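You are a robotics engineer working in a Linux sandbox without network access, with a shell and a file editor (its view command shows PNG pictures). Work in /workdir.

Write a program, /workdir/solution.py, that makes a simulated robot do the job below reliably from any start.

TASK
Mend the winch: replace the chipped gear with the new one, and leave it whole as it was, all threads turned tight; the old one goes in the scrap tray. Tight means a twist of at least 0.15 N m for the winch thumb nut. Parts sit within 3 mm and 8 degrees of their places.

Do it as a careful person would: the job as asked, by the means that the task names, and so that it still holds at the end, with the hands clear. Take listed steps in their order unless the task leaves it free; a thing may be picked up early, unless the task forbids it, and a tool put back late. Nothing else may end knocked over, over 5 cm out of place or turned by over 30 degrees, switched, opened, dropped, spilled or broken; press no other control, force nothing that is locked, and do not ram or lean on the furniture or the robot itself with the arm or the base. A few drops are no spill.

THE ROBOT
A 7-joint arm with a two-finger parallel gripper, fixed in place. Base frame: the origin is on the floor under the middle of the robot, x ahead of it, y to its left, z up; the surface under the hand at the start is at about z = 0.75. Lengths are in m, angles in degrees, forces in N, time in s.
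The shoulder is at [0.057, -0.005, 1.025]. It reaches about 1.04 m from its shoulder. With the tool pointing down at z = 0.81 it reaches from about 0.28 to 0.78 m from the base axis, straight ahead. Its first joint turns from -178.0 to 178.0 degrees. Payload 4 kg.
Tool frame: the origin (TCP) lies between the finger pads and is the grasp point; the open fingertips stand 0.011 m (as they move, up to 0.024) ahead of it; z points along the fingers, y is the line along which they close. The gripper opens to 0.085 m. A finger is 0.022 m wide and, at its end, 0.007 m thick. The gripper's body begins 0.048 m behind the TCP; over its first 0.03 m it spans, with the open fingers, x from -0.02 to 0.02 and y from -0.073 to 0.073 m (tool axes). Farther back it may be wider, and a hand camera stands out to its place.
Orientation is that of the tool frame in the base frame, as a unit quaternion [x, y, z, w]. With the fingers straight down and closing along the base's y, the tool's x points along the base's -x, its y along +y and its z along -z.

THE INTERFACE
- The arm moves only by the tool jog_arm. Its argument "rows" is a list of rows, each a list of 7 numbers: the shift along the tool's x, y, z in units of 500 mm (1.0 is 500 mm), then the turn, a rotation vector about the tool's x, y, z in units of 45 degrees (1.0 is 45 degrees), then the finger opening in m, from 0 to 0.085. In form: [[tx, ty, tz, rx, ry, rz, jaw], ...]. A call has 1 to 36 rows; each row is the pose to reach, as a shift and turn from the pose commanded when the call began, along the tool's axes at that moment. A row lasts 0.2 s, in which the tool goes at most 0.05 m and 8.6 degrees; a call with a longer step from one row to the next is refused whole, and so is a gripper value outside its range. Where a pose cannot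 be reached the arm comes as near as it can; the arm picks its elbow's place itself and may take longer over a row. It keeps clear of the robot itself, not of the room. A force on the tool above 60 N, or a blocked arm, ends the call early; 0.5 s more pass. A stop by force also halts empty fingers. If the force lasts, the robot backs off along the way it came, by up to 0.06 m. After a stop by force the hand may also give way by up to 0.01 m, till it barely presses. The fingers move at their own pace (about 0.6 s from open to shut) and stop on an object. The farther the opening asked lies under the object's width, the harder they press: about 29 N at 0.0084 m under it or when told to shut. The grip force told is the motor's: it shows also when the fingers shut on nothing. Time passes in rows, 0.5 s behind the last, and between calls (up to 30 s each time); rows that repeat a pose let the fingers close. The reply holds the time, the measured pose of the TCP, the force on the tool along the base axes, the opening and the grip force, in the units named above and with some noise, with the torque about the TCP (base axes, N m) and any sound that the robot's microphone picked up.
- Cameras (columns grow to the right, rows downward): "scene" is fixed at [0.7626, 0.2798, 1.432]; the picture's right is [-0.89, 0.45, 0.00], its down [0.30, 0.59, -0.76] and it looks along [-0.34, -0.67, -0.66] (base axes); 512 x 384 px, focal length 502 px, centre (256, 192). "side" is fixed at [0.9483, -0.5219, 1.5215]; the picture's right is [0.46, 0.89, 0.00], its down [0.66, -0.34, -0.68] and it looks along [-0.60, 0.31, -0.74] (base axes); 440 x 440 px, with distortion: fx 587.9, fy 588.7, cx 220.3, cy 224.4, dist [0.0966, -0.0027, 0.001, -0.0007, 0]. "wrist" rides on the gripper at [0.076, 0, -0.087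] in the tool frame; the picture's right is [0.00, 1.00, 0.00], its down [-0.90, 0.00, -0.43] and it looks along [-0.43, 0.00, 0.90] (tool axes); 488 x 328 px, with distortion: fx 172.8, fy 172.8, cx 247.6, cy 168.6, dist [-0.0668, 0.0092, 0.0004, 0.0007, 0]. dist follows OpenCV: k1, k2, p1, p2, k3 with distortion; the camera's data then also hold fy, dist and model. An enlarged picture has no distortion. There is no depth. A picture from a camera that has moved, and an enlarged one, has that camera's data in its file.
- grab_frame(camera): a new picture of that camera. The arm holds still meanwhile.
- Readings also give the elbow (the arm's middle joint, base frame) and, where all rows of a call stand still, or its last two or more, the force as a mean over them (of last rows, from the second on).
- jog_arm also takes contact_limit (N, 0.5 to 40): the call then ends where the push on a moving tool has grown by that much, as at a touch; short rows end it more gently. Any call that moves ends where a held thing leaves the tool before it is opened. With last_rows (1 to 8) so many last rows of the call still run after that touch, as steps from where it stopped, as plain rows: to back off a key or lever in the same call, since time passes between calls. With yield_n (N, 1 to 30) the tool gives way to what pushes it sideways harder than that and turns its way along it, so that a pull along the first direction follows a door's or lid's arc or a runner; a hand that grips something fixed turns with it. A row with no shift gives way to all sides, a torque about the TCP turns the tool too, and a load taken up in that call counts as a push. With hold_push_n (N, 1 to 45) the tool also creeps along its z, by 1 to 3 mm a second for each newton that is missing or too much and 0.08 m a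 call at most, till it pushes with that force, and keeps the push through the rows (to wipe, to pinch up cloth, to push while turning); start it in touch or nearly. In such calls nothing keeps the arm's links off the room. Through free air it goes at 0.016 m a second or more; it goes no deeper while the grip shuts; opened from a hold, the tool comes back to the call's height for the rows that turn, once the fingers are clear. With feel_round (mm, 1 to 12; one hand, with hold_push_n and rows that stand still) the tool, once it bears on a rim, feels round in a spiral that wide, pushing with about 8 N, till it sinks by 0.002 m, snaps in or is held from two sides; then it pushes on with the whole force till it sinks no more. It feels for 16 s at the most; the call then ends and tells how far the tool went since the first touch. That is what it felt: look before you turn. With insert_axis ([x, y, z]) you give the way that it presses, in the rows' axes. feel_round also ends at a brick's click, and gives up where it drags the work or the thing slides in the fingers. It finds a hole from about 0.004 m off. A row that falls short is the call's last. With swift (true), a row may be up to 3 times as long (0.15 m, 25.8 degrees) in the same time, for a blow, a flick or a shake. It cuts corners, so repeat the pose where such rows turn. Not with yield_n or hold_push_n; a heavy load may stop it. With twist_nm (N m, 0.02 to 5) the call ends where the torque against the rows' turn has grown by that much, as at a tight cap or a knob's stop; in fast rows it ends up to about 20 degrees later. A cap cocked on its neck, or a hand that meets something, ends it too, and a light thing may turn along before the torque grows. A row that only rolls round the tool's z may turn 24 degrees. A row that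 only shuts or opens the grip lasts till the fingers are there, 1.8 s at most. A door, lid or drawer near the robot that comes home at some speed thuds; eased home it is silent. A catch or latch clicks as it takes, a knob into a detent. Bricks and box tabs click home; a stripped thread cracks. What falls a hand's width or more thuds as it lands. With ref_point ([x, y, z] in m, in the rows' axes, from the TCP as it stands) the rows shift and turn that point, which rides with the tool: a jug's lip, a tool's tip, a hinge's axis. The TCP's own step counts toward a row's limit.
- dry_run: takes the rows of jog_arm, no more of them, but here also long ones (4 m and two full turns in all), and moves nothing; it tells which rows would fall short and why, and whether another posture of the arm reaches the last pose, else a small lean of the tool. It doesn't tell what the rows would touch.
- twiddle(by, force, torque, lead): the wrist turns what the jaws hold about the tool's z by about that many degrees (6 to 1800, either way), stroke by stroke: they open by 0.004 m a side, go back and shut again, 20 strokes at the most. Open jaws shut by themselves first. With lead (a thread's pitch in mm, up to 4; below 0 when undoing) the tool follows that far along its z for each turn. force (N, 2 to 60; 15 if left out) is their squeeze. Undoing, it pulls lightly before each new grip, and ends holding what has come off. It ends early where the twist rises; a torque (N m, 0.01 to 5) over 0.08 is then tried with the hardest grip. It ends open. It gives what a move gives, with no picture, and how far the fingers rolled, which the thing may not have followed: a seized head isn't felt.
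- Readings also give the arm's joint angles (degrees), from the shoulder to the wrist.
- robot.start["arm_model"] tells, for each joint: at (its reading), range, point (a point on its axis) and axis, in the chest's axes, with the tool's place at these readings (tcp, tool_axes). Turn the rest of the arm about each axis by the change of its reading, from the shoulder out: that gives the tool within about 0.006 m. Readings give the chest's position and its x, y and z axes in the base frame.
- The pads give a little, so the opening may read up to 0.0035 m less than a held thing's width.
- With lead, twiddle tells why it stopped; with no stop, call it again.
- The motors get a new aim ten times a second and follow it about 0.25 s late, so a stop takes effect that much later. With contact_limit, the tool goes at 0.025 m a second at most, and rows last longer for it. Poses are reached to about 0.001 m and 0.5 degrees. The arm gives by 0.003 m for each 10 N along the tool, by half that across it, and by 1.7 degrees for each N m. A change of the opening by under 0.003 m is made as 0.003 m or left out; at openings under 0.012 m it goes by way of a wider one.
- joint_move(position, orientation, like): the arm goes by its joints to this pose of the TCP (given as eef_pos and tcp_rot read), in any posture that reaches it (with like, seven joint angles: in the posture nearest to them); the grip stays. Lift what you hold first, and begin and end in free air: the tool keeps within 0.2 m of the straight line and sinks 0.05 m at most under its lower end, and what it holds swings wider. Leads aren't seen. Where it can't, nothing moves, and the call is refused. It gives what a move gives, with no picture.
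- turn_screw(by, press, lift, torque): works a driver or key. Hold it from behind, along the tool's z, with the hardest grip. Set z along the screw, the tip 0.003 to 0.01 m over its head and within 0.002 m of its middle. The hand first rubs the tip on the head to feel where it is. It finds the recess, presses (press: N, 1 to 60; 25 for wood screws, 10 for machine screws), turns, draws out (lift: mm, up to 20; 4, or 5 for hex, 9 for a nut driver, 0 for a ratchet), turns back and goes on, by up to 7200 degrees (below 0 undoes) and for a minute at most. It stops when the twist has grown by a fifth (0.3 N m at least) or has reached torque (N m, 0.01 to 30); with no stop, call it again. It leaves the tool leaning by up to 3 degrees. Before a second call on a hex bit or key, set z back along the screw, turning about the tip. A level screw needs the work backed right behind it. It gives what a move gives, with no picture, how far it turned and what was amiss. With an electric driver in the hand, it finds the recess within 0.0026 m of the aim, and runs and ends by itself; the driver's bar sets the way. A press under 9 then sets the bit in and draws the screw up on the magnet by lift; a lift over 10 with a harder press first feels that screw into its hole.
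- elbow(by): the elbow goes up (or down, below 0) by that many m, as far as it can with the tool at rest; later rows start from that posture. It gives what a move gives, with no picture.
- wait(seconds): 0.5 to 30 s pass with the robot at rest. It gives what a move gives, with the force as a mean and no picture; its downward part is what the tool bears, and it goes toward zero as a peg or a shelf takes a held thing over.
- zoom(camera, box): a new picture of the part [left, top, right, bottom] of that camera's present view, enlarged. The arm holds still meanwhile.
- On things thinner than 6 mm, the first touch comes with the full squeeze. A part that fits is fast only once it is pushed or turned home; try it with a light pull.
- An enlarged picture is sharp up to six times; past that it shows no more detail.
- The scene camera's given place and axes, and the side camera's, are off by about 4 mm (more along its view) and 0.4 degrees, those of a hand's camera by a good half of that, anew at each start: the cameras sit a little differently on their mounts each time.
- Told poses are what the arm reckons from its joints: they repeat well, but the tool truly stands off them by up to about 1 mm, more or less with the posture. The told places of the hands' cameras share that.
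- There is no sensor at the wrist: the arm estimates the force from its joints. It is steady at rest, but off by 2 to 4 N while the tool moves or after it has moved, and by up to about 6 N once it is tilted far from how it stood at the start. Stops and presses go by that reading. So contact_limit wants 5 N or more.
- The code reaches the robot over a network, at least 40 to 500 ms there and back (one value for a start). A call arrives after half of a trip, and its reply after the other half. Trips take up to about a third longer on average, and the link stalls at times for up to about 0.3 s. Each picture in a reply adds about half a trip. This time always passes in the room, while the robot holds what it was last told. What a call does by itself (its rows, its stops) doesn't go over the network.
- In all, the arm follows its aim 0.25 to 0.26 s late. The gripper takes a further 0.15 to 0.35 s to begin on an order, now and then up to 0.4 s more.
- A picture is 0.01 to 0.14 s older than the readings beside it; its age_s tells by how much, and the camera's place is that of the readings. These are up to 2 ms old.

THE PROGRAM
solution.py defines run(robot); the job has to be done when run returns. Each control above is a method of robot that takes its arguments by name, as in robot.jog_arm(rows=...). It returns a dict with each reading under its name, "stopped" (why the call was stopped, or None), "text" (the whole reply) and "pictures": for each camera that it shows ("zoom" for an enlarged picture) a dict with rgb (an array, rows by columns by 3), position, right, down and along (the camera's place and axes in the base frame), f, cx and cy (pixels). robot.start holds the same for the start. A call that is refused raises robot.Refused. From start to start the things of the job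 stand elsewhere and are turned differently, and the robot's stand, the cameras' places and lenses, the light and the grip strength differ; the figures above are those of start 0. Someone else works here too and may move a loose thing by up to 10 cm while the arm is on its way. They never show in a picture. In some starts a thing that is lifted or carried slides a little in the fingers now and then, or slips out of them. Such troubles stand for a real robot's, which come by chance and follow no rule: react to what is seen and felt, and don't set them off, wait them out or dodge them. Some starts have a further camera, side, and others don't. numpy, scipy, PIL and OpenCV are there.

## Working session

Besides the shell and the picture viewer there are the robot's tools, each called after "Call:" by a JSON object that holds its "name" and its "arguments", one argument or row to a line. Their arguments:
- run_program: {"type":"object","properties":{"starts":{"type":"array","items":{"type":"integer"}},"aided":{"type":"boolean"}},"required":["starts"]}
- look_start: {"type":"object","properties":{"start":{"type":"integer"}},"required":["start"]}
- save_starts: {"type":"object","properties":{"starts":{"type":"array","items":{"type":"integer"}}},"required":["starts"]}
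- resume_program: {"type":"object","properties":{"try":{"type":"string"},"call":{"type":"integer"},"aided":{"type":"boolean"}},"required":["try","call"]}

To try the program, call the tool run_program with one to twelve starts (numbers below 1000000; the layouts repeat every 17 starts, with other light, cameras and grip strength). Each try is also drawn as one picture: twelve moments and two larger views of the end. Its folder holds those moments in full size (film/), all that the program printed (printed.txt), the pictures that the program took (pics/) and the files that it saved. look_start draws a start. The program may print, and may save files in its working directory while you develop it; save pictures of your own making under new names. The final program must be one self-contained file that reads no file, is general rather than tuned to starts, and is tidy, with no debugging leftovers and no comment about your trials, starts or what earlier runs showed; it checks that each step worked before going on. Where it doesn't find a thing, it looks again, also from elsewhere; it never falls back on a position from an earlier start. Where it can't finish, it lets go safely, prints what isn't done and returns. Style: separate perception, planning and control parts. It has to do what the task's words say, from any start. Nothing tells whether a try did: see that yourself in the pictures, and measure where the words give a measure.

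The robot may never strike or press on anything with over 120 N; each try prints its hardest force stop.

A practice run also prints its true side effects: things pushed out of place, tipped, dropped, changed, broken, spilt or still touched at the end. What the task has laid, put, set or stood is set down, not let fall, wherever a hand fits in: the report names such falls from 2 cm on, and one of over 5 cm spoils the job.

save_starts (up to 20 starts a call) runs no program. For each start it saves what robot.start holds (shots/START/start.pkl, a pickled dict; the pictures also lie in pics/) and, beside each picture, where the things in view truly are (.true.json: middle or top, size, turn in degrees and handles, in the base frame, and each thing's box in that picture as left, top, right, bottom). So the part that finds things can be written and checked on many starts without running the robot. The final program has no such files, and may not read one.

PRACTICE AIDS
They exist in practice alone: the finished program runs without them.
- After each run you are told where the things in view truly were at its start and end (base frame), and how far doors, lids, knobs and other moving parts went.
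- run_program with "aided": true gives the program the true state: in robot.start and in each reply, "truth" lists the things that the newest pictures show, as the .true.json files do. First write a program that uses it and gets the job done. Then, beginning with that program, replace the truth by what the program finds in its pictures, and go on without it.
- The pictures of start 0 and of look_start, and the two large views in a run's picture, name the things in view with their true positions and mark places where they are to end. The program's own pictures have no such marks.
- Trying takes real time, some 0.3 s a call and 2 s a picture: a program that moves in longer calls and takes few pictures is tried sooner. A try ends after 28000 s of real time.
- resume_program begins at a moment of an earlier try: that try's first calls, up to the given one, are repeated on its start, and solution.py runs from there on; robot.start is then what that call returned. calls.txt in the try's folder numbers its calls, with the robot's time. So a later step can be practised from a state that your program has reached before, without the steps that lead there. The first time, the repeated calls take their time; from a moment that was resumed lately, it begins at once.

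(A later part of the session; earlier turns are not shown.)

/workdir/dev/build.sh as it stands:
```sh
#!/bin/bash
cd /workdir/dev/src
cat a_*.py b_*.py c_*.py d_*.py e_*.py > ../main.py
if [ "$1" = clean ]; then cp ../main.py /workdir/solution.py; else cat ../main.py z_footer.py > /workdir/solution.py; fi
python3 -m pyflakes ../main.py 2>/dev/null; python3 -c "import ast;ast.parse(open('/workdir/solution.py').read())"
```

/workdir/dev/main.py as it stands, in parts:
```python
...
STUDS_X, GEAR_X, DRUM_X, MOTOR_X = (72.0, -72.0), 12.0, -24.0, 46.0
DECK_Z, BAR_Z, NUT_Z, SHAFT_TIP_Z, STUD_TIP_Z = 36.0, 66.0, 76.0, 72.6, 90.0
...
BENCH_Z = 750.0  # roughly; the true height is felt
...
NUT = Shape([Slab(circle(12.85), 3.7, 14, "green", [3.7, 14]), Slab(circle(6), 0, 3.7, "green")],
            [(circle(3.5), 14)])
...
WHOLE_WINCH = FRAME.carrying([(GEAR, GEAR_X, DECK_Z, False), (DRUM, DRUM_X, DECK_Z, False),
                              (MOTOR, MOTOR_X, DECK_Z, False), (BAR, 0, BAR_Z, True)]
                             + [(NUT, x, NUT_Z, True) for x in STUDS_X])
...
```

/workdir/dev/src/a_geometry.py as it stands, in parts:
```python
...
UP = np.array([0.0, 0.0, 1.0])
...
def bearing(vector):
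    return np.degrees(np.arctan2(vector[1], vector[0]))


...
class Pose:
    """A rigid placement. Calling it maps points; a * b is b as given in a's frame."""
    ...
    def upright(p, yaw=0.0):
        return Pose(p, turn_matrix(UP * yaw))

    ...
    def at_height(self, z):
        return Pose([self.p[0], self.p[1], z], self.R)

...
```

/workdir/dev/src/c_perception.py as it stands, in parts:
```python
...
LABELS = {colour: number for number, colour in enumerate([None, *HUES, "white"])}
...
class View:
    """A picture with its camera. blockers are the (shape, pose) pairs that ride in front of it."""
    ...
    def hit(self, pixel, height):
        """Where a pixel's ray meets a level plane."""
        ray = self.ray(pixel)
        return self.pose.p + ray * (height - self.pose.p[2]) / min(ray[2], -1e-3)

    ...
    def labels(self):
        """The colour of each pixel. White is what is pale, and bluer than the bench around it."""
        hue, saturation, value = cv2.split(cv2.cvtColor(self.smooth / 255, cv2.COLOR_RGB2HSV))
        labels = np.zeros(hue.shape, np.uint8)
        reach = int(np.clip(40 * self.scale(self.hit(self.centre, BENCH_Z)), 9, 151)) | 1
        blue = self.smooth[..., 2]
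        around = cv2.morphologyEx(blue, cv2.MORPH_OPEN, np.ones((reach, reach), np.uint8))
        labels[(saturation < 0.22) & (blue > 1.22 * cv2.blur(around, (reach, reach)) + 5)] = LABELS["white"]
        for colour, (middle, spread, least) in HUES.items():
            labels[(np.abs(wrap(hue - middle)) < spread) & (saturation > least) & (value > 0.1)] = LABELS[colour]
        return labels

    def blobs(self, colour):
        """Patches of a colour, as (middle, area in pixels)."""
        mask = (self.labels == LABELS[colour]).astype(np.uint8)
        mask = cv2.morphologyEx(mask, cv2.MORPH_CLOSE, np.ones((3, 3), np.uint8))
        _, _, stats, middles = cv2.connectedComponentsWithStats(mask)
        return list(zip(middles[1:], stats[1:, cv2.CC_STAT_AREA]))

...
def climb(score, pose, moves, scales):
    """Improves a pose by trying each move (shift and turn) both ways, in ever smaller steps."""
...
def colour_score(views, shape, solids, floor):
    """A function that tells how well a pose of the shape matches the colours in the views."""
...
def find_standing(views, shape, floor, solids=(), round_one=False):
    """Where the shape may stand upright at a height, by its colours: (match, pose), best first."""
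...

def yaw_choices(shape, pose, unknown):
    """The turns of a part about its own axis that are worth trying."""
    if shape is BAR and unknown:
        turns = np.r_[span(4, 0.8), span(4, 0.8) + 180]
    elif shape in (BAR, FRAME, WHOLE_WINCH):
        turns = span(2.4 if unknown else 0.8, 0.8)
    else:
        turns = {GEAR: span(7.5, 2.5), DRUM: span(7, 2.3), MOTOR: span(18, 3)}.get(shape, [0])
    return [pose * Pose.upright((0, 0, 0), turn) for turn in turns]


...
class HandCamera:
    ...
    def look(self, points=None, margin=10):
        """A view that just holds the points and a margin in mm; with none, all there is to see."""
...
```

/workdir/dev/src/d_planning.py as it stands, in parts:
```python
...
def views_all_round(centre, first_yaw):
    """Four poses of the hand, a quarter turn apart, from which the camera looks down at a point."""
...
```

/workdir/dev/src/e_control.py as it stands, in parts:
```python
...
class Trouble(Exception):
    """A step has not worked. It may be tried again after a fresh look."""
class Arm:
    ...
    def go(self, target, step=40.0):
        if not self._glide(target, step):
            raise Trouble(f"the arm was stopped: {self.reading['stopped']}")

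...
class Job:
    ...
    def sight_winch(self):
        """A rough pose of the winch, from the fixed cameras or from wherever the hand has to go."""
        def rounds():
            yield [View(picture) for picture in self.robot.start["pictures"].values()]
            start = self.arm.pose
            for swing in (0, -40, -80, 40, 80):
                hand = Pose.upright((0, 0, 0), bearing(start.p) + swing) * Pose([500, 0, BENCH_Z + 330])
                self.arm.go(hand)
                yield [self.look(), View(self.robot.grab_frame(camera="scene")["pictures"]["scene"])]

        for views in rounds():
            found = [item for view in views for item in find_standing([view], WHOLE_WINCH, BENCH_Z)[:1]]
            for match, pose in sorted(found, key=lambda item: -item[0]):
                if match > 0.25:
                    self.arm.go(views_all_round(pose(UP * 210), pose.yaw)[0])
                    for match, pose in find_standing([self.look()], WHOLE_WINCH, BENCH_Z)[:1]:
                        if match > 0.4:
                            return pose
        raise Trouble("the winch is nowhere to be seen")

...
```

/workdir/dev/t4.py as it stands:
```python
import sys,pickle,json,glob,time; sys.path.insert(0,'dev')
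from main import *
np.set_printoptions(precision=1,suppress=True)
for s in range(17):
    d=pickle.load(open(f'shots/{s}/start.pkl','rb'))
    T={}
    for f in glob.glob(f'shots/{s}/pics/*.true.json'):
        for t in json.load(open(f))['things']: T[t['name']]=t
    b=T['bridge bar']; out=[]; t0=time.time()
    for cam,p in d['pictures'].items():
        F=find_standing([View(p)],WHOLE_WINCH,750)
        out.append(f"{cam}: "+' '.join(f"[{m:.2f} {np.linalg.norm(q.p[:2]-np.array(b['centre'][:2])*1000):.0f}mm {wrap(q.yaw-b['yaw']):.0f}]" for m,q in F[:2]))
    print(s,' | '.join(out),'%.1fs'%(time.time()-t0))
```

View /workdir/v/m.png

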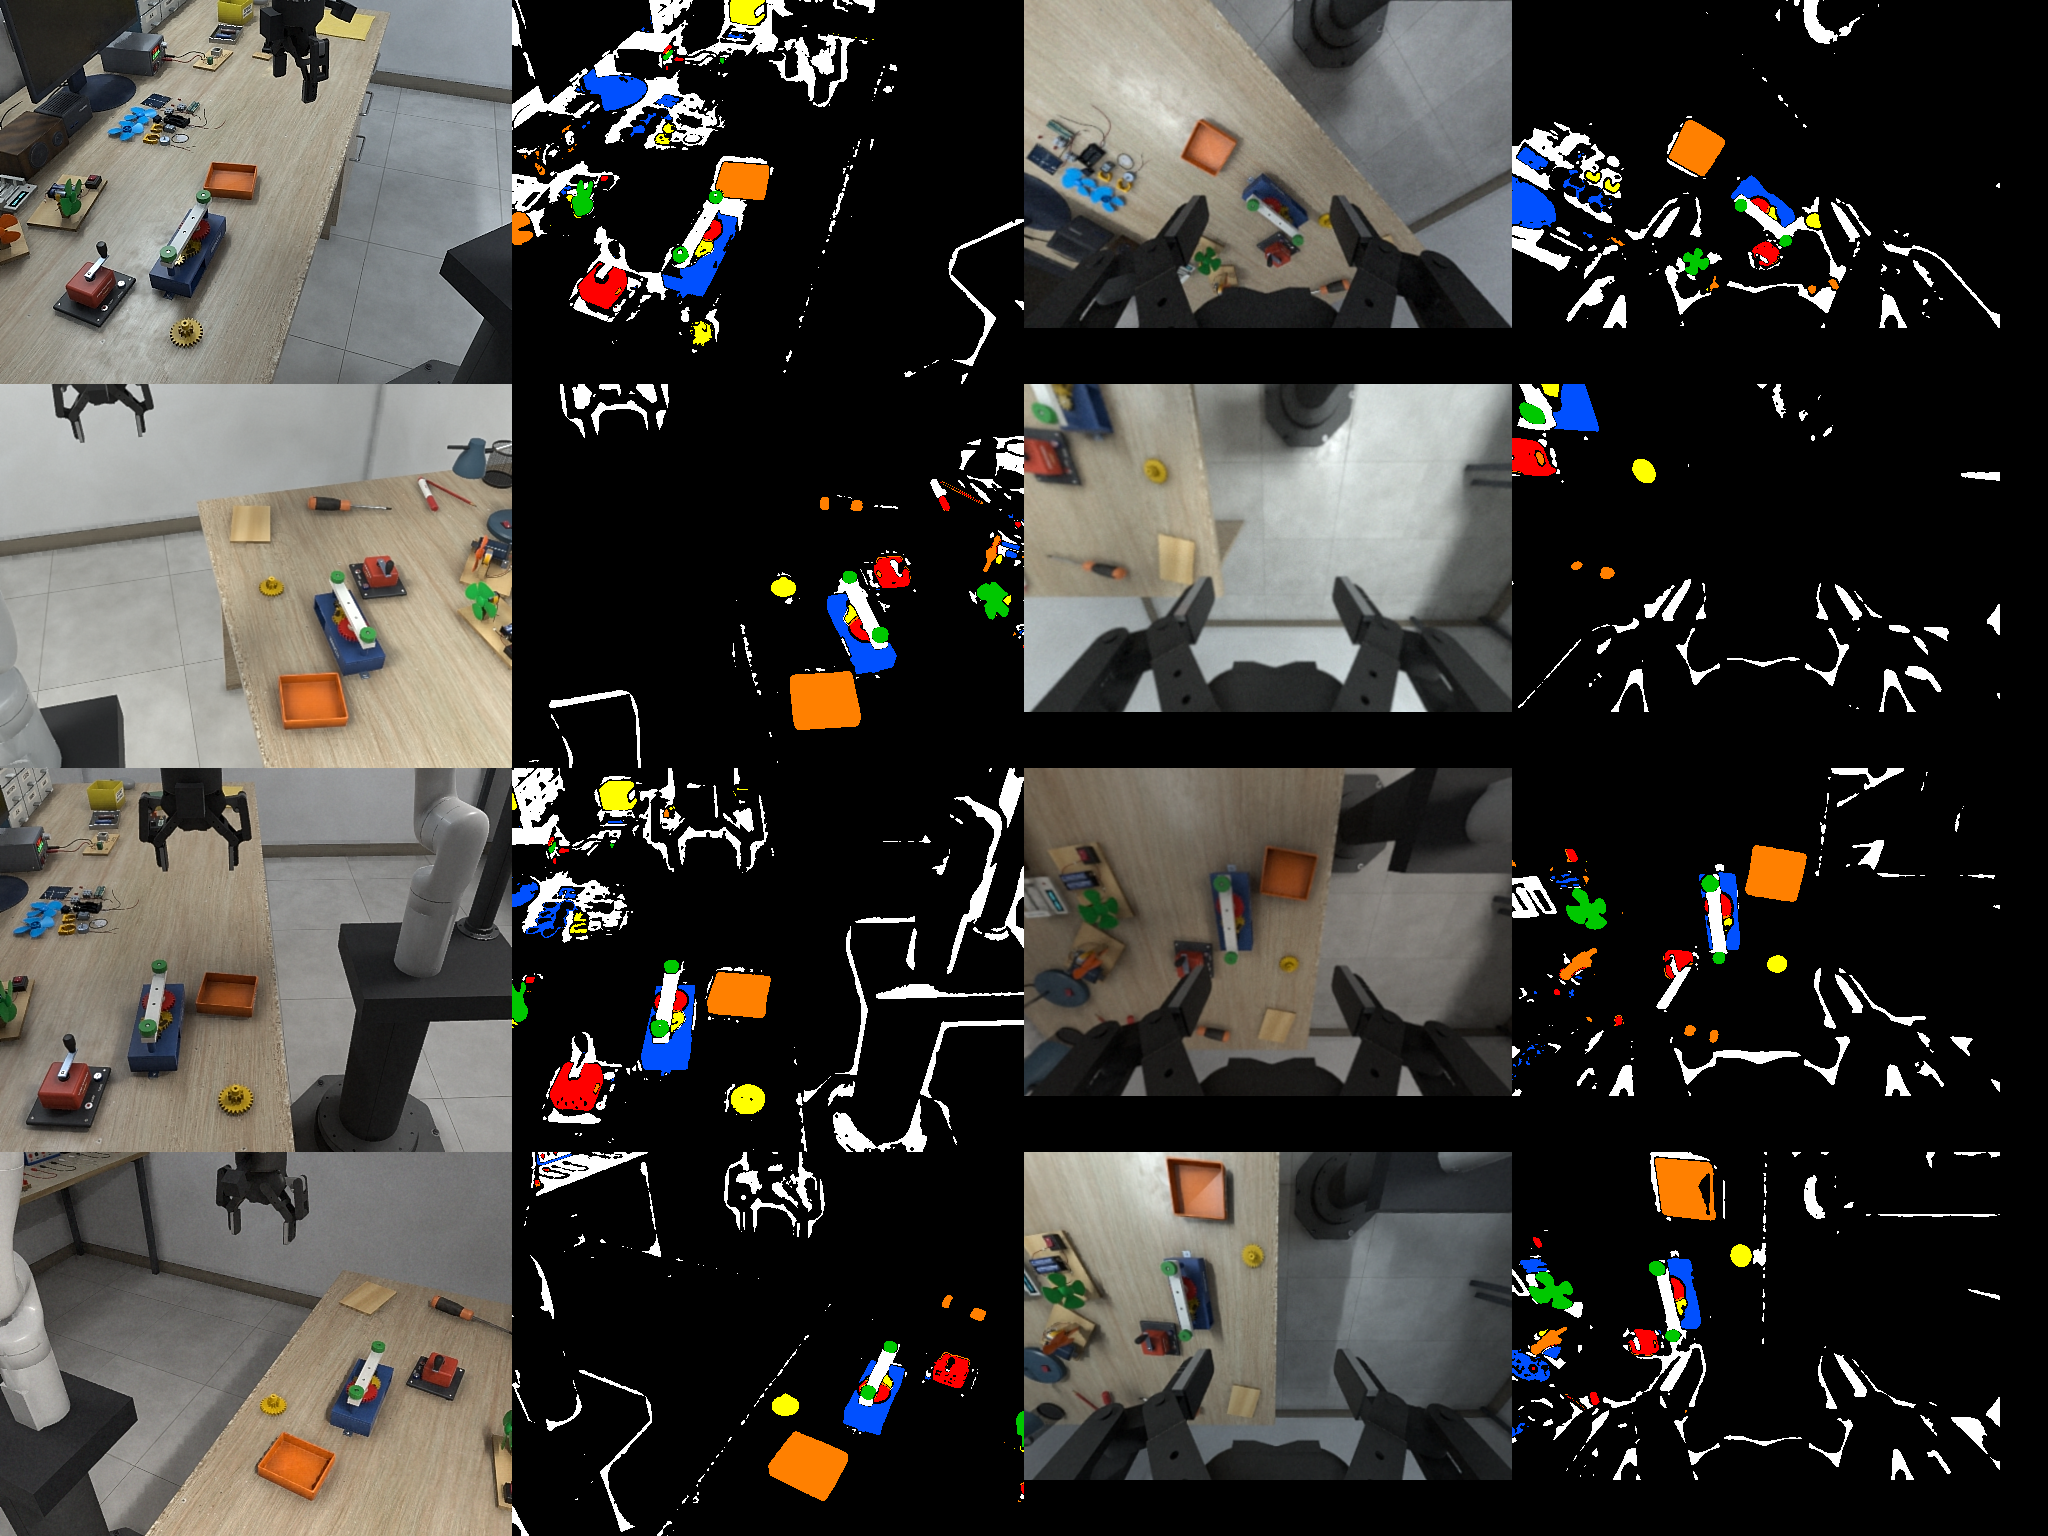

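```bash
cd /workdir; python3 - <<'E'
p='dev/src/c_perception.py'
s=open(p).read()
s=s.replace('''        labels[(saturation < 0.22) & (blue > 1.22 * cv2.blur(around, (reach, reach)) + 5)] = LABELS["white"]
''','''        around = np.maximum(around, cv2.blur(around, (reach, reach)))
        labels[(saturation < 0.22) & (blue > 1.22 * around + 5)] = LABELS["white"]
''')
s=s.replace('''def yaw_choices(''','''def find_whole_winch(view):
    """The best (match, pose) of the whole winch in a view, by way of its two nuts."""
    score = colour_score([view], WHOLE_WINCH, (), BENCH_Z)
    nuts = [view.hit(middle, BENCH_Z + NUT_Z + 10) for middle, area in view.blobs(NUT.colour) if area > 12]
    guesses = [Pose.upright((one + other) / 2, bearing(one - other)).at_height(BENCH_Z)
               for one, other in itertools.permutations(nuts, 2)
               if abs(np.linalg.norm(one - other) - np.ptp(STUDS_X)) < 20]
    return climb(score, max(guesses, key=score), np.eye(6)[[0, 1, 5]], (4, 2, 1)) if guesses else (0.0, None)


def yaw_choices(''')
open(p,'w').write(s)
p='dev/src/e_control.py'
s=open(p).read()
a=s.index("            found = [item for view in views for item in find_standing([view], WHOLE")
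b=s.index('        raise Trouble("the winch is nowhere')
s=s[:a]+'''            match, pose = max(map(find_whole_winch, views), key=lambda item: item[0])
            if match > 0.3:
                self.arm.go(views_all_round(pose(UP * 210), pose.yaw)[0])
                match, pose = find_whole_winch(self.look())
                if match > 0.4:
                    return pose
'''+s[b:]
open(p,'w').write(s)
s=open('dev/t4.py').read()
s=s.replace("F=find_standing([View(p)],WHOLE_WINCH,750)","F=[f for f in [find_whole_winch(View(p))] if f[1]]")
open('dev/t4.py','w').write(s)
E
dev/build.sh; python3 dev/t4.py
```

```text
0 scene: [0.63 5mm -180] | wrist: [0.60 3mm 179] | side: [0.76 2mm -180] 0.2s
1 scene: [0.62 18mm -180] | wrist: [0.62 8mm -180] | side: [0.63 1mm 179] 0.2s
2 scene: [0.68 8mm 179] | wrist:  | side: [0.68 3mm -180] 0.2s
3 scene: [0.60 12mm -180] | wrist:  | side: [0.76 2mm -180] 0.2s
4 scene: [0.72 12mm 180] | wrist: [0.61 2mm 180] | side: [0.70 5mm -180] 0.2s
5 scene: [0.65 2mm -180] | wrist: [0.56 8mm 180] | side: [0.67 3mm -180] 0.2s
6 scene: [0.70 5mm -180] | wrist: [0.65 2mm 180] | side: [0.71 3mm 180] 0.2s
7 scene: [0.45 5mm 180] | wrist: [0.63 2mm 180] | side: [0.72 4mm -180] 0.2s
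8 scene: [0.73 9mm 180] | wrist: [0.61 2mm 179] | side: [0.80 4mm -180] 0.2s
9 scene: [0.43 2mm -180] | wrist:  | side: [0.72 4mm 180] 0.2s
10 scene: [0.66 2mm -180] | wrist: [0.65 2mm 179] | side: [0.67 3mm 180] 0.2s
11 scene: [0.69 3mm 180] | wrist:  | side: [0.58 1mm 180] 0.2s
12 scene: [0.57 15mm 179] | wrist:  | side: [0.74 3mm 180] 0.2s
13 scene: [0.62 6mm 180] | wrist: [0.57 3mm 180] | side: [0.72 5mm 180] 0.2s
14 scene: [0.61 2mm -178] | wrist: [0.57 1mm -180] | side: [0.74 4mm 179] 0.2s
15 scene: [0.70 9mm 180] | wrist: [0.64 2mm 179] | side: [0.56 1mm -180] 0.2s
16 scene: [0.67 8mm 180] | wrist:  | side: [0.66 6mm -180] 0.2s
```

Call:
{"name": "run_program", "arguments": {
  "starts": [3,14],
  "aided": true
}}

```text
start 3: the program ran to its end; ended at 771 s after 386 calls; force stops 0; side effects: none; picture: runs/016_start3/film.png
truly, at the start (base frame, m): new gear middle [0.347, -0.443, 0.764], turned -142.0 degrees; drum gear middle [0.168, -0.545, 0.8], turned -180.0 degrees; bridge bar middle [0.192, -0.545, 0.821], turned -180.0 degrees; winch thumb nut middle [0.264, -0.545, 0.833], turned -180.0 degrees; winch thumb nut middle [0.12, -0.545, 0.833], turned -180.0 degrees; chipped gear middle [0.204, -0.545, 0.8], turned -180.0 degrees; scrap tray top [0.066, -0.439, 0.754], turned -9.0 degrees; plywood board middle [0.57, -0.45, 0.754], turned 166.0 degrees
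truly, at the end (base frame, m): new gear middle [0.204, -0.545, 0.8], turned -135.0 degrees; drum gear middle [0.168, -0.545, 0.8], turned 147.0 degrees; bridge bar middle [0.228, -0.607, 0.811], turned -120.0 degrees; winch thumb nut middle [0.192, -0.441, 0.757], turned 12.0 degrees; winch thumb nut middle [0.168, -0.636, 0.757], turned 47.0 degrees; chipped gear middle [0.067, -0.439, 0.768], turned 180.0 degrees; scrap tray top [0.066, -0.439, 0.754], turned -9.0 degrees; scrap tray middle [0.066, -0.439, 0.762], turned -9.0 degrees
truly, parts that move: dynamo crank turns from 0 (shut) to 360 (open) degrees: 0 at the start, 0 to 0 on the way, 0 at the end; lamp head turns from 0 (shut) to 60 (open) degrees: -0 at the start, -0 to -0 on the way, -0 at the end; fan switch turns from -14 (shut) to 14 (open) degrees: -14 at the start, -14 to -14 on the way, -14 at the end; fan second spring slides from 0 (shut) to 9 (open) mm: 8.4 at the start, 8.4 to 8.4 on the way, 8.4 at the end; tilting solar panel turns from 0 (shut) to 80 (open) degrees: -0 at the start, -0 to -0 on the way, -0 at the end; fan first spring slides from 0 (shut) to 9 (open) mm: 8.4 at the start, 8.4 to 8.4 on the way, 8.4 at the end
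und thumb nut [(np.float64(0.86), array([ 191., -443.,  750.]), 0), (np.float64(0.85), array([ 169., -637.,  750.]), 0)]
   winch [ 192.5  -545.91  750.22] 0.4 0.98
   grip bridge bar [  0.14   0.52 -22.08] -> [  0.44   0.48 -26.9 ] [-0.07 -2.04 -0.  ] 0.34 0.86
   gap 3.2906631267211033
   winch [ 192.26 -546.19  750.14] 0.4 0.98
   grip bridge bar [  0.44   0.48 -26.9 ] -> [  0.67   0.47 -27.25] [-0.08 -3.06  0.  ] 0.36 0.83
   gap 3.130182977879362
   winch [ 192.69 -546.08  750.14] 0.38 0.98
   grip bridge bar [  0.67   0.47 -27.25] -> [  0.98   0.52 -27.36] [-0.09 -4.16 -0.  ] 0.35 0.84
   gap 3.311514898453355
Trouble while trying to fit the bridge bar: the bridge bar does not go on
   found scrap tray [(np.float64(0.74), array([  66., -441.,  750.]), -9)]
   found chipped gear [(np.float64(0.71), array([  64., -439.,  750.]), 0), (np.float64(0.48), array([-131., -787.,  750.]), 0)]
   found thumb nut [(np.float64(0.85), array([ 170., -637.,  750.]), 0), (np.float64(0.85), array([ 191., -443.,  750.]), 0)]
   winch [ 192.62 -546.07  750.09] 0.4 0.99
   grip bridge bar [  0.98   0.52 -27.36] -> [  1.12   0.55 -27.59] [-0.1  -4.91 -0.  ] 0.35 0.82
   gap 3.2448471444971085
   winch [ 192.55 -546.02  750.17] 0.41 0.98
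   grip bridge bar [  1.12   0.55 -27.59] -> [  1.24   0.55 -27.8 ] [-0.1  -5.57 -0.  ] 0.39 0.83
   gap 2.7522106445105976
   winch [ 192.74 -546.31  750.15] 0.4 0.95
   grip bridge bar [  1.24   0.55 -27.8 ] -> [  2.08   0.51 -30.67] [-0.12 -7.73 -0.  ] 0.38 0.8
   ! call 374 jog_arm stopped in row 5: the held thing left the tool; the commanded pose is now the measured one None
Trouble while trying to fit the bridge bar: the part has slipped out of the fingers
   found scrap tray [(np.float64(0.73), array([  66., -441.,  750.]), -9)]
   found chipped gear [(np.float64(0.71), array([  62., -440.,  750.]), 0), (np.float64(0.48), array([-131., -786.,  750.]), 0)]
   found bridge bar [(np.float64(0.62), array([151.,  31., 750.]), 92), (np.float64(0.61), array([ 231., -629.,  750.]), -119), (np.float64(0.56), array([ 243., -608.,  750.]), 61), (np.float64(0.49), array([-312., -918.,  750.]), 40)]
   found thumb nut [(np.float64(0.85), array([ 191., -443.,  750.]), 0), (np.float64(0.85), array([ 170., -637.,  750.]), 0)]
   locate bridge bar [149.95  25.2  750.01] 90.6 0.25 0.0
Trouble while trying to fit the bridge bar: the bridge bar is not where it was
Not done: fit the bridge bar; screw the thumb nut on tight; screw the thumb nut on tight

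start 14: the program ran to its end; ended at 789 s after 486 calls; force stops 0; side effects: none; picture: runs/016_start14/film.png
truly, at the start (base frame, m): new gear middle [0.345, -0.391, 0.764], turned 5.0 degrees; drum gear middle [0.168, -0.495, 0.8], turned 180.0 degrees; bridge bar middle [0.192, -0.495, 0.821], turned 180.0 degrees; winch thumb nut middle [0.264, -0.495, 0.833], turned 180.0 degrees; winch thumb nut middle [0.12, -0.495, 0.833], turned 180.0 degrees; chipped gear middle [0.204, -0.495, 0.8], turned 180.0 degrees; scrap tray top [0.051, -0.409, 0.754], turned -147.0 degrees; scrap tray middle [0.051, -0.409, 0.762], turned -147.0 degrees; dynamo crank middle [0.286, -0.607, 0.818], turned to 0.0 degrees (shut 0.0, open 360.0)
truly, at the end (base frame, m): new gear middle [0.204, -0.495, 0.8], turned 16.0 degrees; drum gear middle [0.168, -0.495, 0.8], turned -172.0 degrees; bridge bar middle [0.335, -0.433, 0.755], turned -90.0 degrees; winch thumb nut middle [0.19, -0.393, 0.757], turned 13.0 degrees; winch thumb nut middle [0.254, -0.405, 0.757], turned -74.0 degrees; chipped gear middle [0.051, -0.41, 0.768], turned -180.0 degrees; scrap tray top [0.051, -0.409, 0.754], turned -147.0 degrees; dynamo crank middle [0.286, -0.607, 0.818], turned to 0.0 degrees (shut 0.0, open 360.0); hand dynamo middle [0.32, -0.61, 0.773], turned 175.0 degrees; plywood board middle [0.57, -0.4, 0.754], turned 166.0 degrees; scrap tray middle [0.051, -0.409, 0.762], turned -147.0 degrees; cross screwdriver middle [0.58, -0.65, 0.765], turned -105.0 degrees; propeller middle [0.171, -0.739, 0.81], turned -172.0 degrees; propeller middle [0.29, -0.808, 0.812], turned 138.0 degrees
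truly, parts that move: dynamo crank turns from 0 (shut) to 360 (open) degrees: 0 at the start, 0 to 0 on the way, 0 at the end; fan switch turns from -14 (shut) to 14 (open) degrees: -14 at the start, -14 to -14 on the way, -14 at the end; fan second spring slides from 0 (shut) to 9 (open) mm: 8.4 at the start, 8.4 to 8.4 on the way, 8.4 at the end; lamp head turns from 0 (shut) to 60 (open) degrees: -0 at the start, -0 to -0 on the way, -0 at the end
9  -0.  ] 0.01 0.85
   gap 2.4745494733909235
   winch [ 191.67 -496.    749.66] -0.04 0.98
   grip bridge bar [  1.24   0.53 -24.58] -> [  1.21   0.49 -24.75] [-0.12 -5.34 -0.  ] 0.04 0.85
   gap 2.64865228896175
   winch [ 191.95 -495.93  749.79] -0.05 0.92
   grip bridge bar [  1.21   0.49 -24.75] -> [  1.29   0.51 -24.74] [-0.14 -5.47  0.  ] 0.01 0.85
   gap 25.060607720477673
Trouble while trying to fit the bridge bar: the bridge bar does not go on
   found scrap tray [(np.float64(0.74), array([  51., -409.,  750.]), 33)]
   found chipped gear [(np.float64(0.74), array([  48., -409.,  750.]), 0), (np.float64(0.41), array([-132., -731.,  750.]), 0)]
   found thumb nut [(np.float64(0.92), array([ 255., -406.,  750.]), 0), (np.float64(0.86), array([ 191., -394.,  750.]), 0)]
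   winch [ 191.64 -496.01  749.86] -0.08 0.96
   grip bridge bar [  1.29   0.51 -24.74] -> [  1.28   0.48 -24.89] [-0.14 -5.52  0.  ] -0.0 0.85
   gap 2.1931292683925525
   winch [ 192.01 -496.16  749.77] -0.06 0.92
   grip bridge bar [  1.28   0.48 -24.89] -> [  1.32   0.49 -24.91] [-0.15 -5.77  0.  ] -0.02 0.85
   gap 25.22238791875268
   winch [ 192.07 -496.01  749.76] -0.06 0.93
   grip bridge bar [  1.32   0.49 -24.91] -> [  1.33   0.49 -24.91] [-0.16 -5.94  0.  ] -0.0 0.84
   gap 24.93778086321853
Trouble while trying to fit the bridge bar: the bridge bar does not go on
   found scrap tray [(np.float64(0.73), array([  52., -409.,  750.]), 32)]
   found chipped gear [(np.float64(0.75), array([  47., -409.,  750.]), 0), (np.float64(0.39), array([-132., -733.,  750.]), 0)]
   found thumb nut [(np.float64(0.92), array([ 255., -406.,  750.]), 0), (np.float64(0.87), array([ 191., -394.,  750.]), 0)]
   winch [ 192.15 -495.83  749.57] -0.09 0.92
   grip bridge bar [  1.33   0.49 -24.91] -> [  1.33   0.47 -25.05] [-0.17 -6.1  -0.  ] 0.01 0.85
   gap 2.500978565980269
   winch [ 192.38 -495.93  749.53] -0.05 0.92
   grip bridge bar [  1.33   0.47 -25.05] -> [  1.38   0.48 -25.03] [-0.18 -6.24 -0.  ] -0.03 0.86
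   gap 2.1747000699909904
   winch [ 191.96 -496.05  749.7 ] -0.05 0.85
   grip bridge bar [  1.38   0.48 -25.03] -> [  1.38   0.49 -25.07] [-0.19 -6.4  -0.  ] -0.02 0.85
   gap 24.938054228383855
Trouble while trying to fit the bridge bar: the bridge bar does not go on
   grip bridge bar [  1.38   0.49 -25.07] -> [  1.28   0.44 -25.88] [-0.2  -5.75 -0.  ] -0.03 0.92
   gap 1.5169548718070613
Not done: fit the bridge bar; screw the thumb nut on tight; screw the thumb nut on tight
```

```bash
cd /workdir; ls runs | tail -3; cat runs/016*/printed.txt
```

```text
015_start7
016_start14
016_start3
Done: find the winch
   found scrap tray [(np.float64(0.94), array([  51., -408.,  750.]), 33)]
   found new gear [(np.float64(0.84), array([ 345., -390.,  750.]), 0), (np.float64(0.4), array([-133., -732.,  750.]), 0)]
Done: look over the bench
   locate thumb nut [ 263.59 -496.08  825.51] -1.88 0.85 0.98
   pull 1.900000000000091 [0.6, 3.5, -1.8]
   grip thumb nut [ -0.27   0.   -27.3 ] -> [  0.54   0.48 -27.61] [ 0.88  0.07 -0.  ] -90.95 0.89
   gap 0.5022560293720781
Done: take off the thumb nut
   locate thumb nut [ 119.32 -495.97  825.71] 1.05 0.94 0.97
   pull 2.5 [-0.5, 1.3, -0.8]
   grip thumb nut [ -0.03   0.   -27.3 ] -> [  1.26   0.51 -27.26] [ 1.19 -0.32  0.  ] -73.16 0.9
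   gap 0.40923101061509204
Done: take off the thumb nut
   locate bridge bar [ 191.59 -495.8   815.62] 0.04 0.51 0.92
   grip bridge bar [  0.14   0.   -25.89] -> [  1.28   0.33 -24.68] [-0.02 -0.43 -0.  ] 0.3 0.94
   gap 0.8367171979171122
Done: take off the bridge bar
   locate drum gear [ 167.31 -495.81  785.65] -6.98 0.87 0.86
   grip drum gear [  0.01  -0.   -44.35] -> [  0.36   0.64 -44.9 ] [0.31 0.31 0.  ] -6.6 0.84
   gap -6.0
Trouble while trying to take off the drum gear: the drum gear did not come to rest where it should
   found scrap tray [(np.float64(0.95), array([  51., -409.,  750.]), 34)]
   found new gear [(np.float64(0.84), array([ 346., -389.,  750.]), 0), (np.float64(0.42), array([-133., -731.,  750.]), 0)]
   found bridge bar [(np.float64(0.56), array([ -35., -471.,  750.]), -59), (np.float64(0.51), array([-297., -663.,  750.]), 174), (np.float64(0.49), array([-324., -859.,  750.]), 10), (np.float64(0.46), array([-206., -757.,  750.]), -4)]
   found thumb nut [(np.float64(0.9), array([ 254., -407.,  750.]), 0), (np.float64(0.83), array([ 191., -395.,  750.]), 0)]
   grip drum gear [  0.36   0.64 -44.9 ] -> [  0.4    0.66 -44.88] [ 0.39  0.22 -0.  ] -6.59 0.84
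   gap -6.0
Trouble while trying to take off the drum gear: the drum gear did not come to rest where it should
   found scrap tray [(np.float64(0.95), array([  52., -409.,  750.]), 33)]
   found new gear [(np.float64(0.84), array([ 345., -389.,  750.]), 0), (np.float64(0.39), array([-130., -732.,  750.]), 0)]
   found bridge bar [(np.float64(0.57), array([-309., -857.,  750.]), 10), (np.float64(0.56), array([ -33., -470.,  750.]), 120), (np.float64(0.53), array([-234., -691.,  750.]), 60), (np.float64(0.48), array([-210., -757.,  750.]), -4)]
   found thumb nut [(np.float64(0.9), array([ 255., -407.,  750.]), 0), (np.float64(0.82), array([ 191., -394.,  750.]), 0)]
   grip drum gear [  0.4    0.66 -44.88] -> [  0.37   0.69 -44.88] [ 0.47  0.32 -0.  ] -6.61 0.83
   gap -0.38488766754671655
Done: take off the drum gear
   locate chipped gear [ 202.93 -496.04  785.6 ] 0.02 0.75 0.69
   tray [(np.float64(0.97), array([  51., -409.,  750.]), 33)]
   grip chipped gear [  0.42  -0.   -44.09] -> [  1.11   0.39 -43.89] [-0.03 -0.15  0.  ] -0.35 0.8
   gap 0.12735284321781037
Done: put the chipped gear in the scrap tray
numpy/_core/fromnumeric.py:3860: RuntimeWarning: Mean of empty slice.
  return _methods._mean(a, axis=axis, dtype=dtype,
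numpy/_core/_methods.py:144: RuntimeWarning: invalid value encountered in scalar divide
  ret = ret.dtype.type(ret / rcount)
   locate motor pinion [ 237.39 -496.14  785.55] -0.01 0.99 nan
   locate new gear [ 344.46 -391.38  749.61] 5.56 0.89 0.88
Trouble while trying to fit the new gear: the fingers did not close on the new gear
   found scrap tray [(np.float64(0.74), array([  51., -408.,  750.]), 33)]
   found new gear [(np.float64(0.81), array([ 386., -458.,  750.]), 0), (np.float64(0.74), array([  47., -408.,  750.]), 0), (np.float64(0.41), array([-132., -732.,  750.]), 0)]
   found drum gear [(np.float64(0.79), array([ 191., -613.,  750.]), 0), (np.float64(0.48), array([ 321., -600.,  750.]), 0), (np.float64(0.46), array([ 342., -616.,  750.]), 0)]
   found bridge bar [(np.float64(0.55), array([ -35., -472.,  750.]), 120), (np.float64(0.52), array([150.,  61., 750.]), 92), (np.float64(0.49), array([-202., -756.,  750.]), 177), (np.float64(0.48), array([-319., -857.,  750.]), 10)]
   found thumb nut [(np.float64(0.92), array([ 254., -406.,  750.]), 0), (np.float64(0.85), array([ 191., -394.,  750.]), 0)]
   locate motor pinion [ 237.59 -496.39  785.55] 0.01 0.99 nan
   locate new gear [ 384.17 -457.91  749.61] 7.39 0.88 0.88
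   winch [ 191.59 -495.88  750.19] -0.32 0.91
   grip new gear [ -0.11  -0.   -44.69] -> [  0.4    0.44 -44.45] [0.13 1.06 0.  ] 7.34 0.86
   gap 35.801589220770246
   winch [ 191.74 -495.72  750.34] -0.28 0.93
   grip new gear [  0.4    0.44 -44.45] -> [  0.35   0.71 -44.42] [ 0.87  0.93 -0.  ] 7.77 0.86
   gap 35.660264558822746
   winch [ 191.52 -495.76  750.21] -0.27 0.96
   grip new gear [  0.35   0.71 -44.42] -> [  0.41   0.83 -44.35] [ 1.08  0.7  -0.  ] 7.98 0.88
   gap -0.01956509602505685
   locate new gear [ 203.26 -496.08  786.2 ] 15.77 0.85 0.84
Done: fit the new gear
   locate drum gear [ 190.27 -614.15  749.61] 7.43 0.9 0.86
   winch [ 191.07 -495.86  750.19] -0.17 0.93
   grip drum gear [  0.66   0.   -43.79] -> [  1.57   0.66 -44.39] [ 0.46  0.15 -0.  ] 8.04 0.89
   gap -0.8619252774227393
   locate drum gear [ 167.38 -496.15  786.23] 14.57 0.89 0.85
Done: fit the drum gear
   locate bridge bar [ -31.36 -470.69  749.61] -59.5 0.82 0.83
   winch [ 191.63 -496.08  750.05] -0.04 0.98
   grip bridge bar [ -0.08  -0.   -26.39] -> [  0.55   0.55 -23.48] [-0.05 -0.48 -0.  ] 0.03 0.84
   gap 2.611052493143858
   winch [ 191.61 -496.04  749.71] -0.05 0.97
   grip bridge bar [  0.55   0.55 -23.48] -> [  0.7    0.55 -24.  ] [-0.06 -1.28  0.  ] -0.03 0.85
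   gap 2.525614405278686
   winch [ 191.36 -495.67  749.74] -0.09 0.97
   grip bridge bar [  0.7    0.55 -24.  ] -> [  0.89   0.5  -24.39] [-0.07 -2.44  0.  ] -0.04 0.84
   gap 24.951391092177943
Trouble while trying to fit the bridge bar: the bridge bar does not go on
   found scrap tray [(np.float64(0.74), array([  51., -409.,  750.]), 33)]
   found chipped gear [(np.float64(0.74), array([  48., -409.,  750.]), 0), (np.float64(0.39), array([-134., -732.,  750.]), 0)]
   found thumb nut [(np.float64(0.9), array([ 255., -406.,  750.]), 0), (np.float64(0.86), array([ 191., -394.,  750.]), 0)]
   winch [ 191.48 -496.13  749.8 ] -0.07 0.98
   grip bridge bar [  0.89   0.5  -24.39] -> [  0.97   0.49 -24.4 ] [-0.08 -2.93  0.  ] -0.02 0.85
   gap 25.09021996696373
   winch [ 191.59 -496.07  749.68] -0.05 0.97
   grip bridge bar [  0.97   0.49 -24.4 ] -> [  1.11   0.54 -24.58] [-0.09 -3.71  0.  ] -0.01 0.86
   gap 25.227744265920105
   winch [ 191.31 -495.95  749.79] -0.07 0.97
   grip bridge bar [  1.11   0.54 -24.58] -> [  1.15   0.51 -24.4 ] [-0.1  -4.34  0.  ] 0.03 0.85
   gap 25.515653699213203
Trouble while trying to fit the bridge bar: the bridge bar does not go on
   found scrap tray [(np.float64(0.74), array([  51., -408.,  750.]), 32)]
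   found chipped gear [(np.float64(0.75), array([  48., -409.,  750.]), 0), (np.float64(0.39), array([-133., -732.,  750.]), 0)]
   found thumb nut [(np.float64(0.92), array([ 255., -406.,  750.]), 0), (np.float64(0.86), array([ 191., -394.,  750.]), 0)]
   winch [ 191.44 -495.95  749.69] -0.05 0.97
   grip bridge bar [  1.15   0.51 -24.4 ] -> [  1.24   0.53 -24.58] [-0.11 -4.9  -0.  ] 0.01 0.85
   gap 2.4745494733909235
   winch [ 191.67 -496.    749.66] -0.04 0.98
   grip bridge bar [  1.24   0.53 -24.58] -> [  1.21   0.49 -24.75] [-0.12 -5.34 -0.  ] 0.04 0.85
   gap 2.64865228896175
   winch [ 191.95 -495.93  749.79] -0.05 0.92
   grip bridge bar [  1.21   0.49 -24.75] -> [  1.29   0.51 -24.74] [-0.14 -5.47  0.  ] 0.01 0.85
   gap 25.060607720477673
Trouble while trying to fit the bridge bar: the bridge bar does not go on
   found scrap tray [(np.float64(0.74), array([  51., -409.,  750.]), 33)]
   found chipped gear [(np.float64(0.74), array([  48., -409.,  750.]), 0), (np.float64(0.41), array([-132., -731.,  750.]), 0)]
   found thumb nut [(np.float64(0.92), array([ 255., -406.,  750.]), 0), (np.float64(0.86), array([ 191., -394.,  750.]), 0)]
   winch [ 191.64 -496.01  749.86] -0.08 0.96
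   grip bridge bar [  1.29   0.51 -24.74] -> [  1.28   0.48 -24.89] [-0.14 -5.52  0.  ] -0.0 0.85
   gap 2.1931292683925525
   winch [ 192.01 -496.16  749.77] -0.06 0.92
   grip bridge bar [  1.28   0.48 -24.89] -> [  1.32   0.49 -24.91] [-0.15 -5.77  0.  ] -0.02 0.85
   gap 25.22238791875268
   winch [ 192.07 -496.01  749.76] -0.06 0.93
   grip bridge bar [  1.32   0.49 -24.91] -> [  1.33   0.49 -24.91] [-0.16 -5.94  0.  ] -0.0 0.84
   gap 24.93778086321853
Trouble while trying to fit the bridge bar: the bridge bar does not go on
   found scrap tray [(np.float64(0.73), array([  52., -409.,  750.]), 32)]
   found chipped gear [(np.float64(0.75), array([  47., -409.,  750.]), 0), (np.float64(0.39), array([-132., -733.,  750.]), 0)]
   found thumb nut [(np.float64(0.92), array([ 255., -406.,  750.]), 0), (np.float64(0.87), array([ 191., -394.,  750.]), 0)]
   winch [ 192.15 -495.83  749.57] -0.09 0.92
   grip bridge bar [  1.33   0.49 -24.91] -> [  1.33   0.47 -25.05] [-0.17 -6.1  -0.  ] 0.01 0.85
   gap 2.500978565980269
   winch [ 192.38 -495.93  749.53] -0.05 0.92
   grip bridge bar [  1.33   0.47 -25.05] -> [  1.38   0.48 -25.03] [-0.18 -6.24 -0.  ] -0.03 0.86
   gap 2.1747000699909904
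   winch [ 191.96 -496.05  749.7 ] -0.05 0.85
   grip bridge bar [  1.38   0.48 -25.03] -> [  1.38   0.49 -25.07] [-0.19 -6.4  -0.  ] -0.02 0.85
   gap 24.938054228383855
Trouble while trying to fit the bridge bar: the bridge bar does not go on
   grip bridge bar [  1.38   0.49 -25.07] -> [  1.28   0.44 -25.88] [-0.2  -5.75 -0.  ] -0.03 0.92
   gap 1.5169548718070613
Not done: fit the bridge bar; screw the thumb nut on tight; screw the thumb nut on tight
Done: find the winch
   found scrap tray [(np.float64(0.94), array([  65., -440.,  750.]), 172), (np.float64(0.34), array([ 286., -929.,  750.]), -172)]
   found new gear [(np.float64(0.83), array([ 347., -442.,  750.]), 0), (np.float64(0.42), array([-128., -784.,  750.]), 0)]
Done: look over the bench
   locate thumb nut [ 264.77 -545.84  825.92] 0.59 0.86 0.98
   pull 1.8999999999999773 [-0.7, -1.3, -0.4]
   grip thumb nut [  0.    0.  -27.3] -> [  0.78   0.52 -27.12] [ 0.74 -0.07 -0.  ] -87.54 0.89
   gap 0.3225081049973557
Done: take off the thumb nut
   locate thumb nut [ 120.66 -546.26  826.1 ] 0.21 0.92 0.97
   pull 2.0 [-0.5, -0.6, -1.0]
   grip thumb nut [  0.05   0.   -27.3 ] -> [  0.35   0.55 -28.1 ] [-0.57 -0.06 -0.  ] -73.79 0.92
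   gap -0.2548512472344653
Done: take off the thumb nut
   locate bridge bar [ 192.77 -545.6   816.01] 0.51 0.51 0.93
   grip bridge bar [ -0.13  -0.   -25.89] -> [ -0.46   0.37 -24.71] [-0.02 -0.18 -0.  ] 0.08 0.88
   gap 1.2451996007845523
Done: take off the bridge bar
   locate drum gear [ 168.4  -546.07  786.05] -6.48 0.83 0.86
   grip drum gear [ -0.     0.   -43.65] -> [ -0.82   0.32 -44.33] [-0.28  0.2  -0.  ] -6.58 0.87
   gap -0.6929384890980561
Done: take off the drum gear
   locate chipped gear [ 204.35 -546.13  786.  ] 0.48 0.74 0.7
   tray [(np.float64(0.98), array([  67., -439.,  750.]), -9)]
   grip chipped gear [  0.47  -0.   -44.3 ] -> [ -0.11   0.31 -44.55] [-0.29  0.24  0.  ] -0.42 0.82
   gap -0.13537370177070596
Done: put the chipped gear in the scrap tray
numpy/_core/fromnumeric.py:3860: RuntimeWarning: Mean of empty slice.
  return _methods._mean(a, axis=axis, dtype=dtype,
numpy/_core/_methods.py:144: RuntimeWarning: invalid value encountered in scalar divide
  ret = ret.dtype.type(ret / rcount)
   locate motor pinion [ 238.55 -545.75  785.95] 0.48 0.99 nan
   locate new gear [ 347.01 -444.27  750.01] 38.69 0.85 0.89
   winch [ 192.36 -545.88  750.41] 0.13 0.87
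   grip new gear [  0.32  -0.   -44.29] -> [  0.51   0.33 -43.69] [0.22 0.87 0.  ] 38.05 0.86
   gap 35.727733136171345
   winch [ 192.57 -545.98  750.55] 0.15 0.9
   grip new gear [  0.51   0.33 -43.69] -> [  0.41   0.36 -43.7 ] [ 0.47  1.11 -0.  ] 37.89 0.86
   gap 0.3288862404634818
   locate new gear [ 204.65 -546.27  786.54] 45.09 0.86 0.85
Done: fit the new gear
   locate drum gear [  36.97 -573.89  750.2 ] -35.95 0.89 0.86
   winch [ 192.16 -546.26  750.47] 0.41 0.93
   grip drum gear [ -1.13  -0.   -43.8 ] -> [ -1.34   0.4  -44.31] [-0.14 -0.04 -0.  ] -35.79 0.84
   gap -0.2209643533724348
   locate drum gear [ 168.37 -545.71  786.51] -39.84 0.84 0.87
Done: fit the drum gear
   locate bridge bar [ 154.8  -702.65  749.97] -29.48 0.81 0.88
   winch [ 192.64 -546.25  750.22] 0.4 0.97
   grip bridge bar [  0.29  -0.   -26.83] -> [  0.23   0.54 -22.47] [-0.04  0.02 -0.  ] 0.2 0.83
   gap 3.9215794544884686
   winch [ 192.64 -546.04  750.08] 0.39 0.98
   grip bridge bar [  0.23   0.54 -22.47] -> [  0.2    0.54 -22.16] [-0.04  0.05  0.  ] 0.24 0.85
   gap 4.361106687206936
   winch [ 192.63 -546.1   750.04] 0.42 0.97
   grip bridge bar [  0.2    0.54 -22.16] -> [  0.22   0.52 -22.13] [-0.04  0.14 -0.  ] 0.28 0.84
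   gap 4.543175499710713
Trouble while trying to fit the bridge bar: the bridge bar does not go on
   found scrap tray [(np.float64(0.74), array([  65., -440.,  750.]), 171)]
   found chipped gear [(np.float64(0.72), array([  63., -438.,  750.]), 0), (np.float64(0.47), array([-130., -788.,  750.]), 0)]
   found thumb nut [(np.float64(0.85), array([ 169., -637.,  750.]), 0), (np.float64(0.84), array([ 191., -443.,  750.]), 0)]
   winch [ 192.4  -545.93  750.11] 0.38 0.97
   grip bridge bar [  0.22   0.52 -22.13] -> [  0.19   0.54 -22.31] [-0.05  0.06  0.  ] 0.32 0.84
   gap 4.284069732283852
   winch [ 192.38 -546.35  750.33] 0.4 0.97
   grip bridge bar [  0.19   0.54 -22.31] -> [  0.16   0.51 -22.13] [-0.05  0.24 -0.  ] 0.33 0.85
   gap 4.256300897345476
   winch [ 192.63 -546.32  750.24] 0.4 0.99
   grip bridge bar [  0.16   0.51 -22.13] -> [  0.14   0.52 -22.08] [-0.05  0.11 -0.  ] 0.34 0.86
   gap 4.501906287343791
Trouble while trying to fit the bridge bar: the bridge bar does not go on
   found scrap tray [(np.float64(0.74), array([  66., -441.,  750.]), 172)]
   found chipped gear [(np.float64(0.71), array([  62., -439.,  750.]), 0), (np.float64(0.42), array([-129., -785.,  750.]), 0)]
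   found thumb nut [(np.float64(0.86), array([ 191., -443.,  750.]), 0), (np.float64(0.85), array([ 169., -637.,  750.]), 0)]
   winch [ 192.5  -545.91  750.22] 0.4 0.98
   grip bridge bar [  0.14   0.52 -22.08] -> [  0.44   0.48 -26.9 ] [-0.07 -2.04 -0.  ] 0.34 0.86
   gap 3.2906631267211033
   winch [ 192.26 -546.19  750.14] 0.4 0.98
   grip bridge bar [  0.44   0.48 -26.9 ] -> [  0.67   0.47 -27.25] [-0.08 -3.06  0.  ] 0.36 0.83
   gap 3.130182977879362
   winch [ 192.69 -546.08  750.14] 0.38 0.98
   grip bridge bar [  0.67   0.47 -27.25] -> [  0.98   0.52 -27.36] [-0.09 -4.16 -0.  ] 0.35 0.84
   gap 3.311514898453355
Trouble while trying to fit the bridge bar: the bridge bar does not go on
   found scrap tray [(np.float64(0.74), array([  66., -441.,  750.]), -9)]
   found chipped gear [(np.float64(0.71), array([  64., -439.,  750.]), 0), (np.float64(0.48), array([-131., -787.,  750.]), 0)]
   found thumb nut [(np.float64(0.85), array([ 170., -637.,  750.]), 0), (np.float64(0.85), array([ 191., -443.,  750.]), 0)]
   winch [ 192.62 -546.07  750.09] 0.4 0.99
   grip bridge bar [  0.98   0.52 -27.36] -> [  1.12   0.55 -27.59] [-0.1  -4.91 -0.  ] 0.35 0.82
   gap 3.2448471444971085
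   winch [ 192.55 -546.02  750.17] 0.41 0.98
   grip bridge bar [  1.12   0.55 -27.59] -> [  1.24   0.55 -27.8 ] [-0.1  -5.57 -0.  ] 0.39 0.83
   gap 2.7522106445105976
   winch [ 192.74 -546.31  750.15] 0.4 0.95
   grip bridge bar [  1.24   0.55 -27.8 ] -> [  2.08   0.51 -30.67] [-0.12 -7.73 -0.  ] 0.38 0.8
   ! call 374 jog_arm stopped in row 5: the held thing left the tool; the commanded pose is now the measured one None
Trouble while trying to fit the bridge bar: the part has slipped out of the fingers
   found scrap tray [(np.float64(0.73), array([  66., -441.,  750.]), -9)]
   found chipped gear [(np.float64(0.71), array([  62., -440.,  750.]), 0), (np.float64(0.48), array([-131., -786.,  750.]), 0)]
   found bridge bar [(np.float64(0.62), array([151.,  31., 750.]), 92), (np.float64(0.61), array([ 231., -629.,  750.]), -119), (np.float64(0.56), array([ 243., -608.,  750.]), 61), (np.float64(0.49), array([-312., -918.,  750.]), 40)]
   found thumb nut [(np.float64(0.85), array([ 191., -443.,  750.]), 0), (np.float64(0.85), array([ 170., -637.,  750.]), 0)]
   locate bridge bar [149.95  25.2  750.01] 90.6 0.25 0.0
Trouble while trying to fit the bridge bar: the bridge bar is not where it was
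Not done: fit the bridge bar; screw the thumb nut on tight; screw the thumb nut on tight
```

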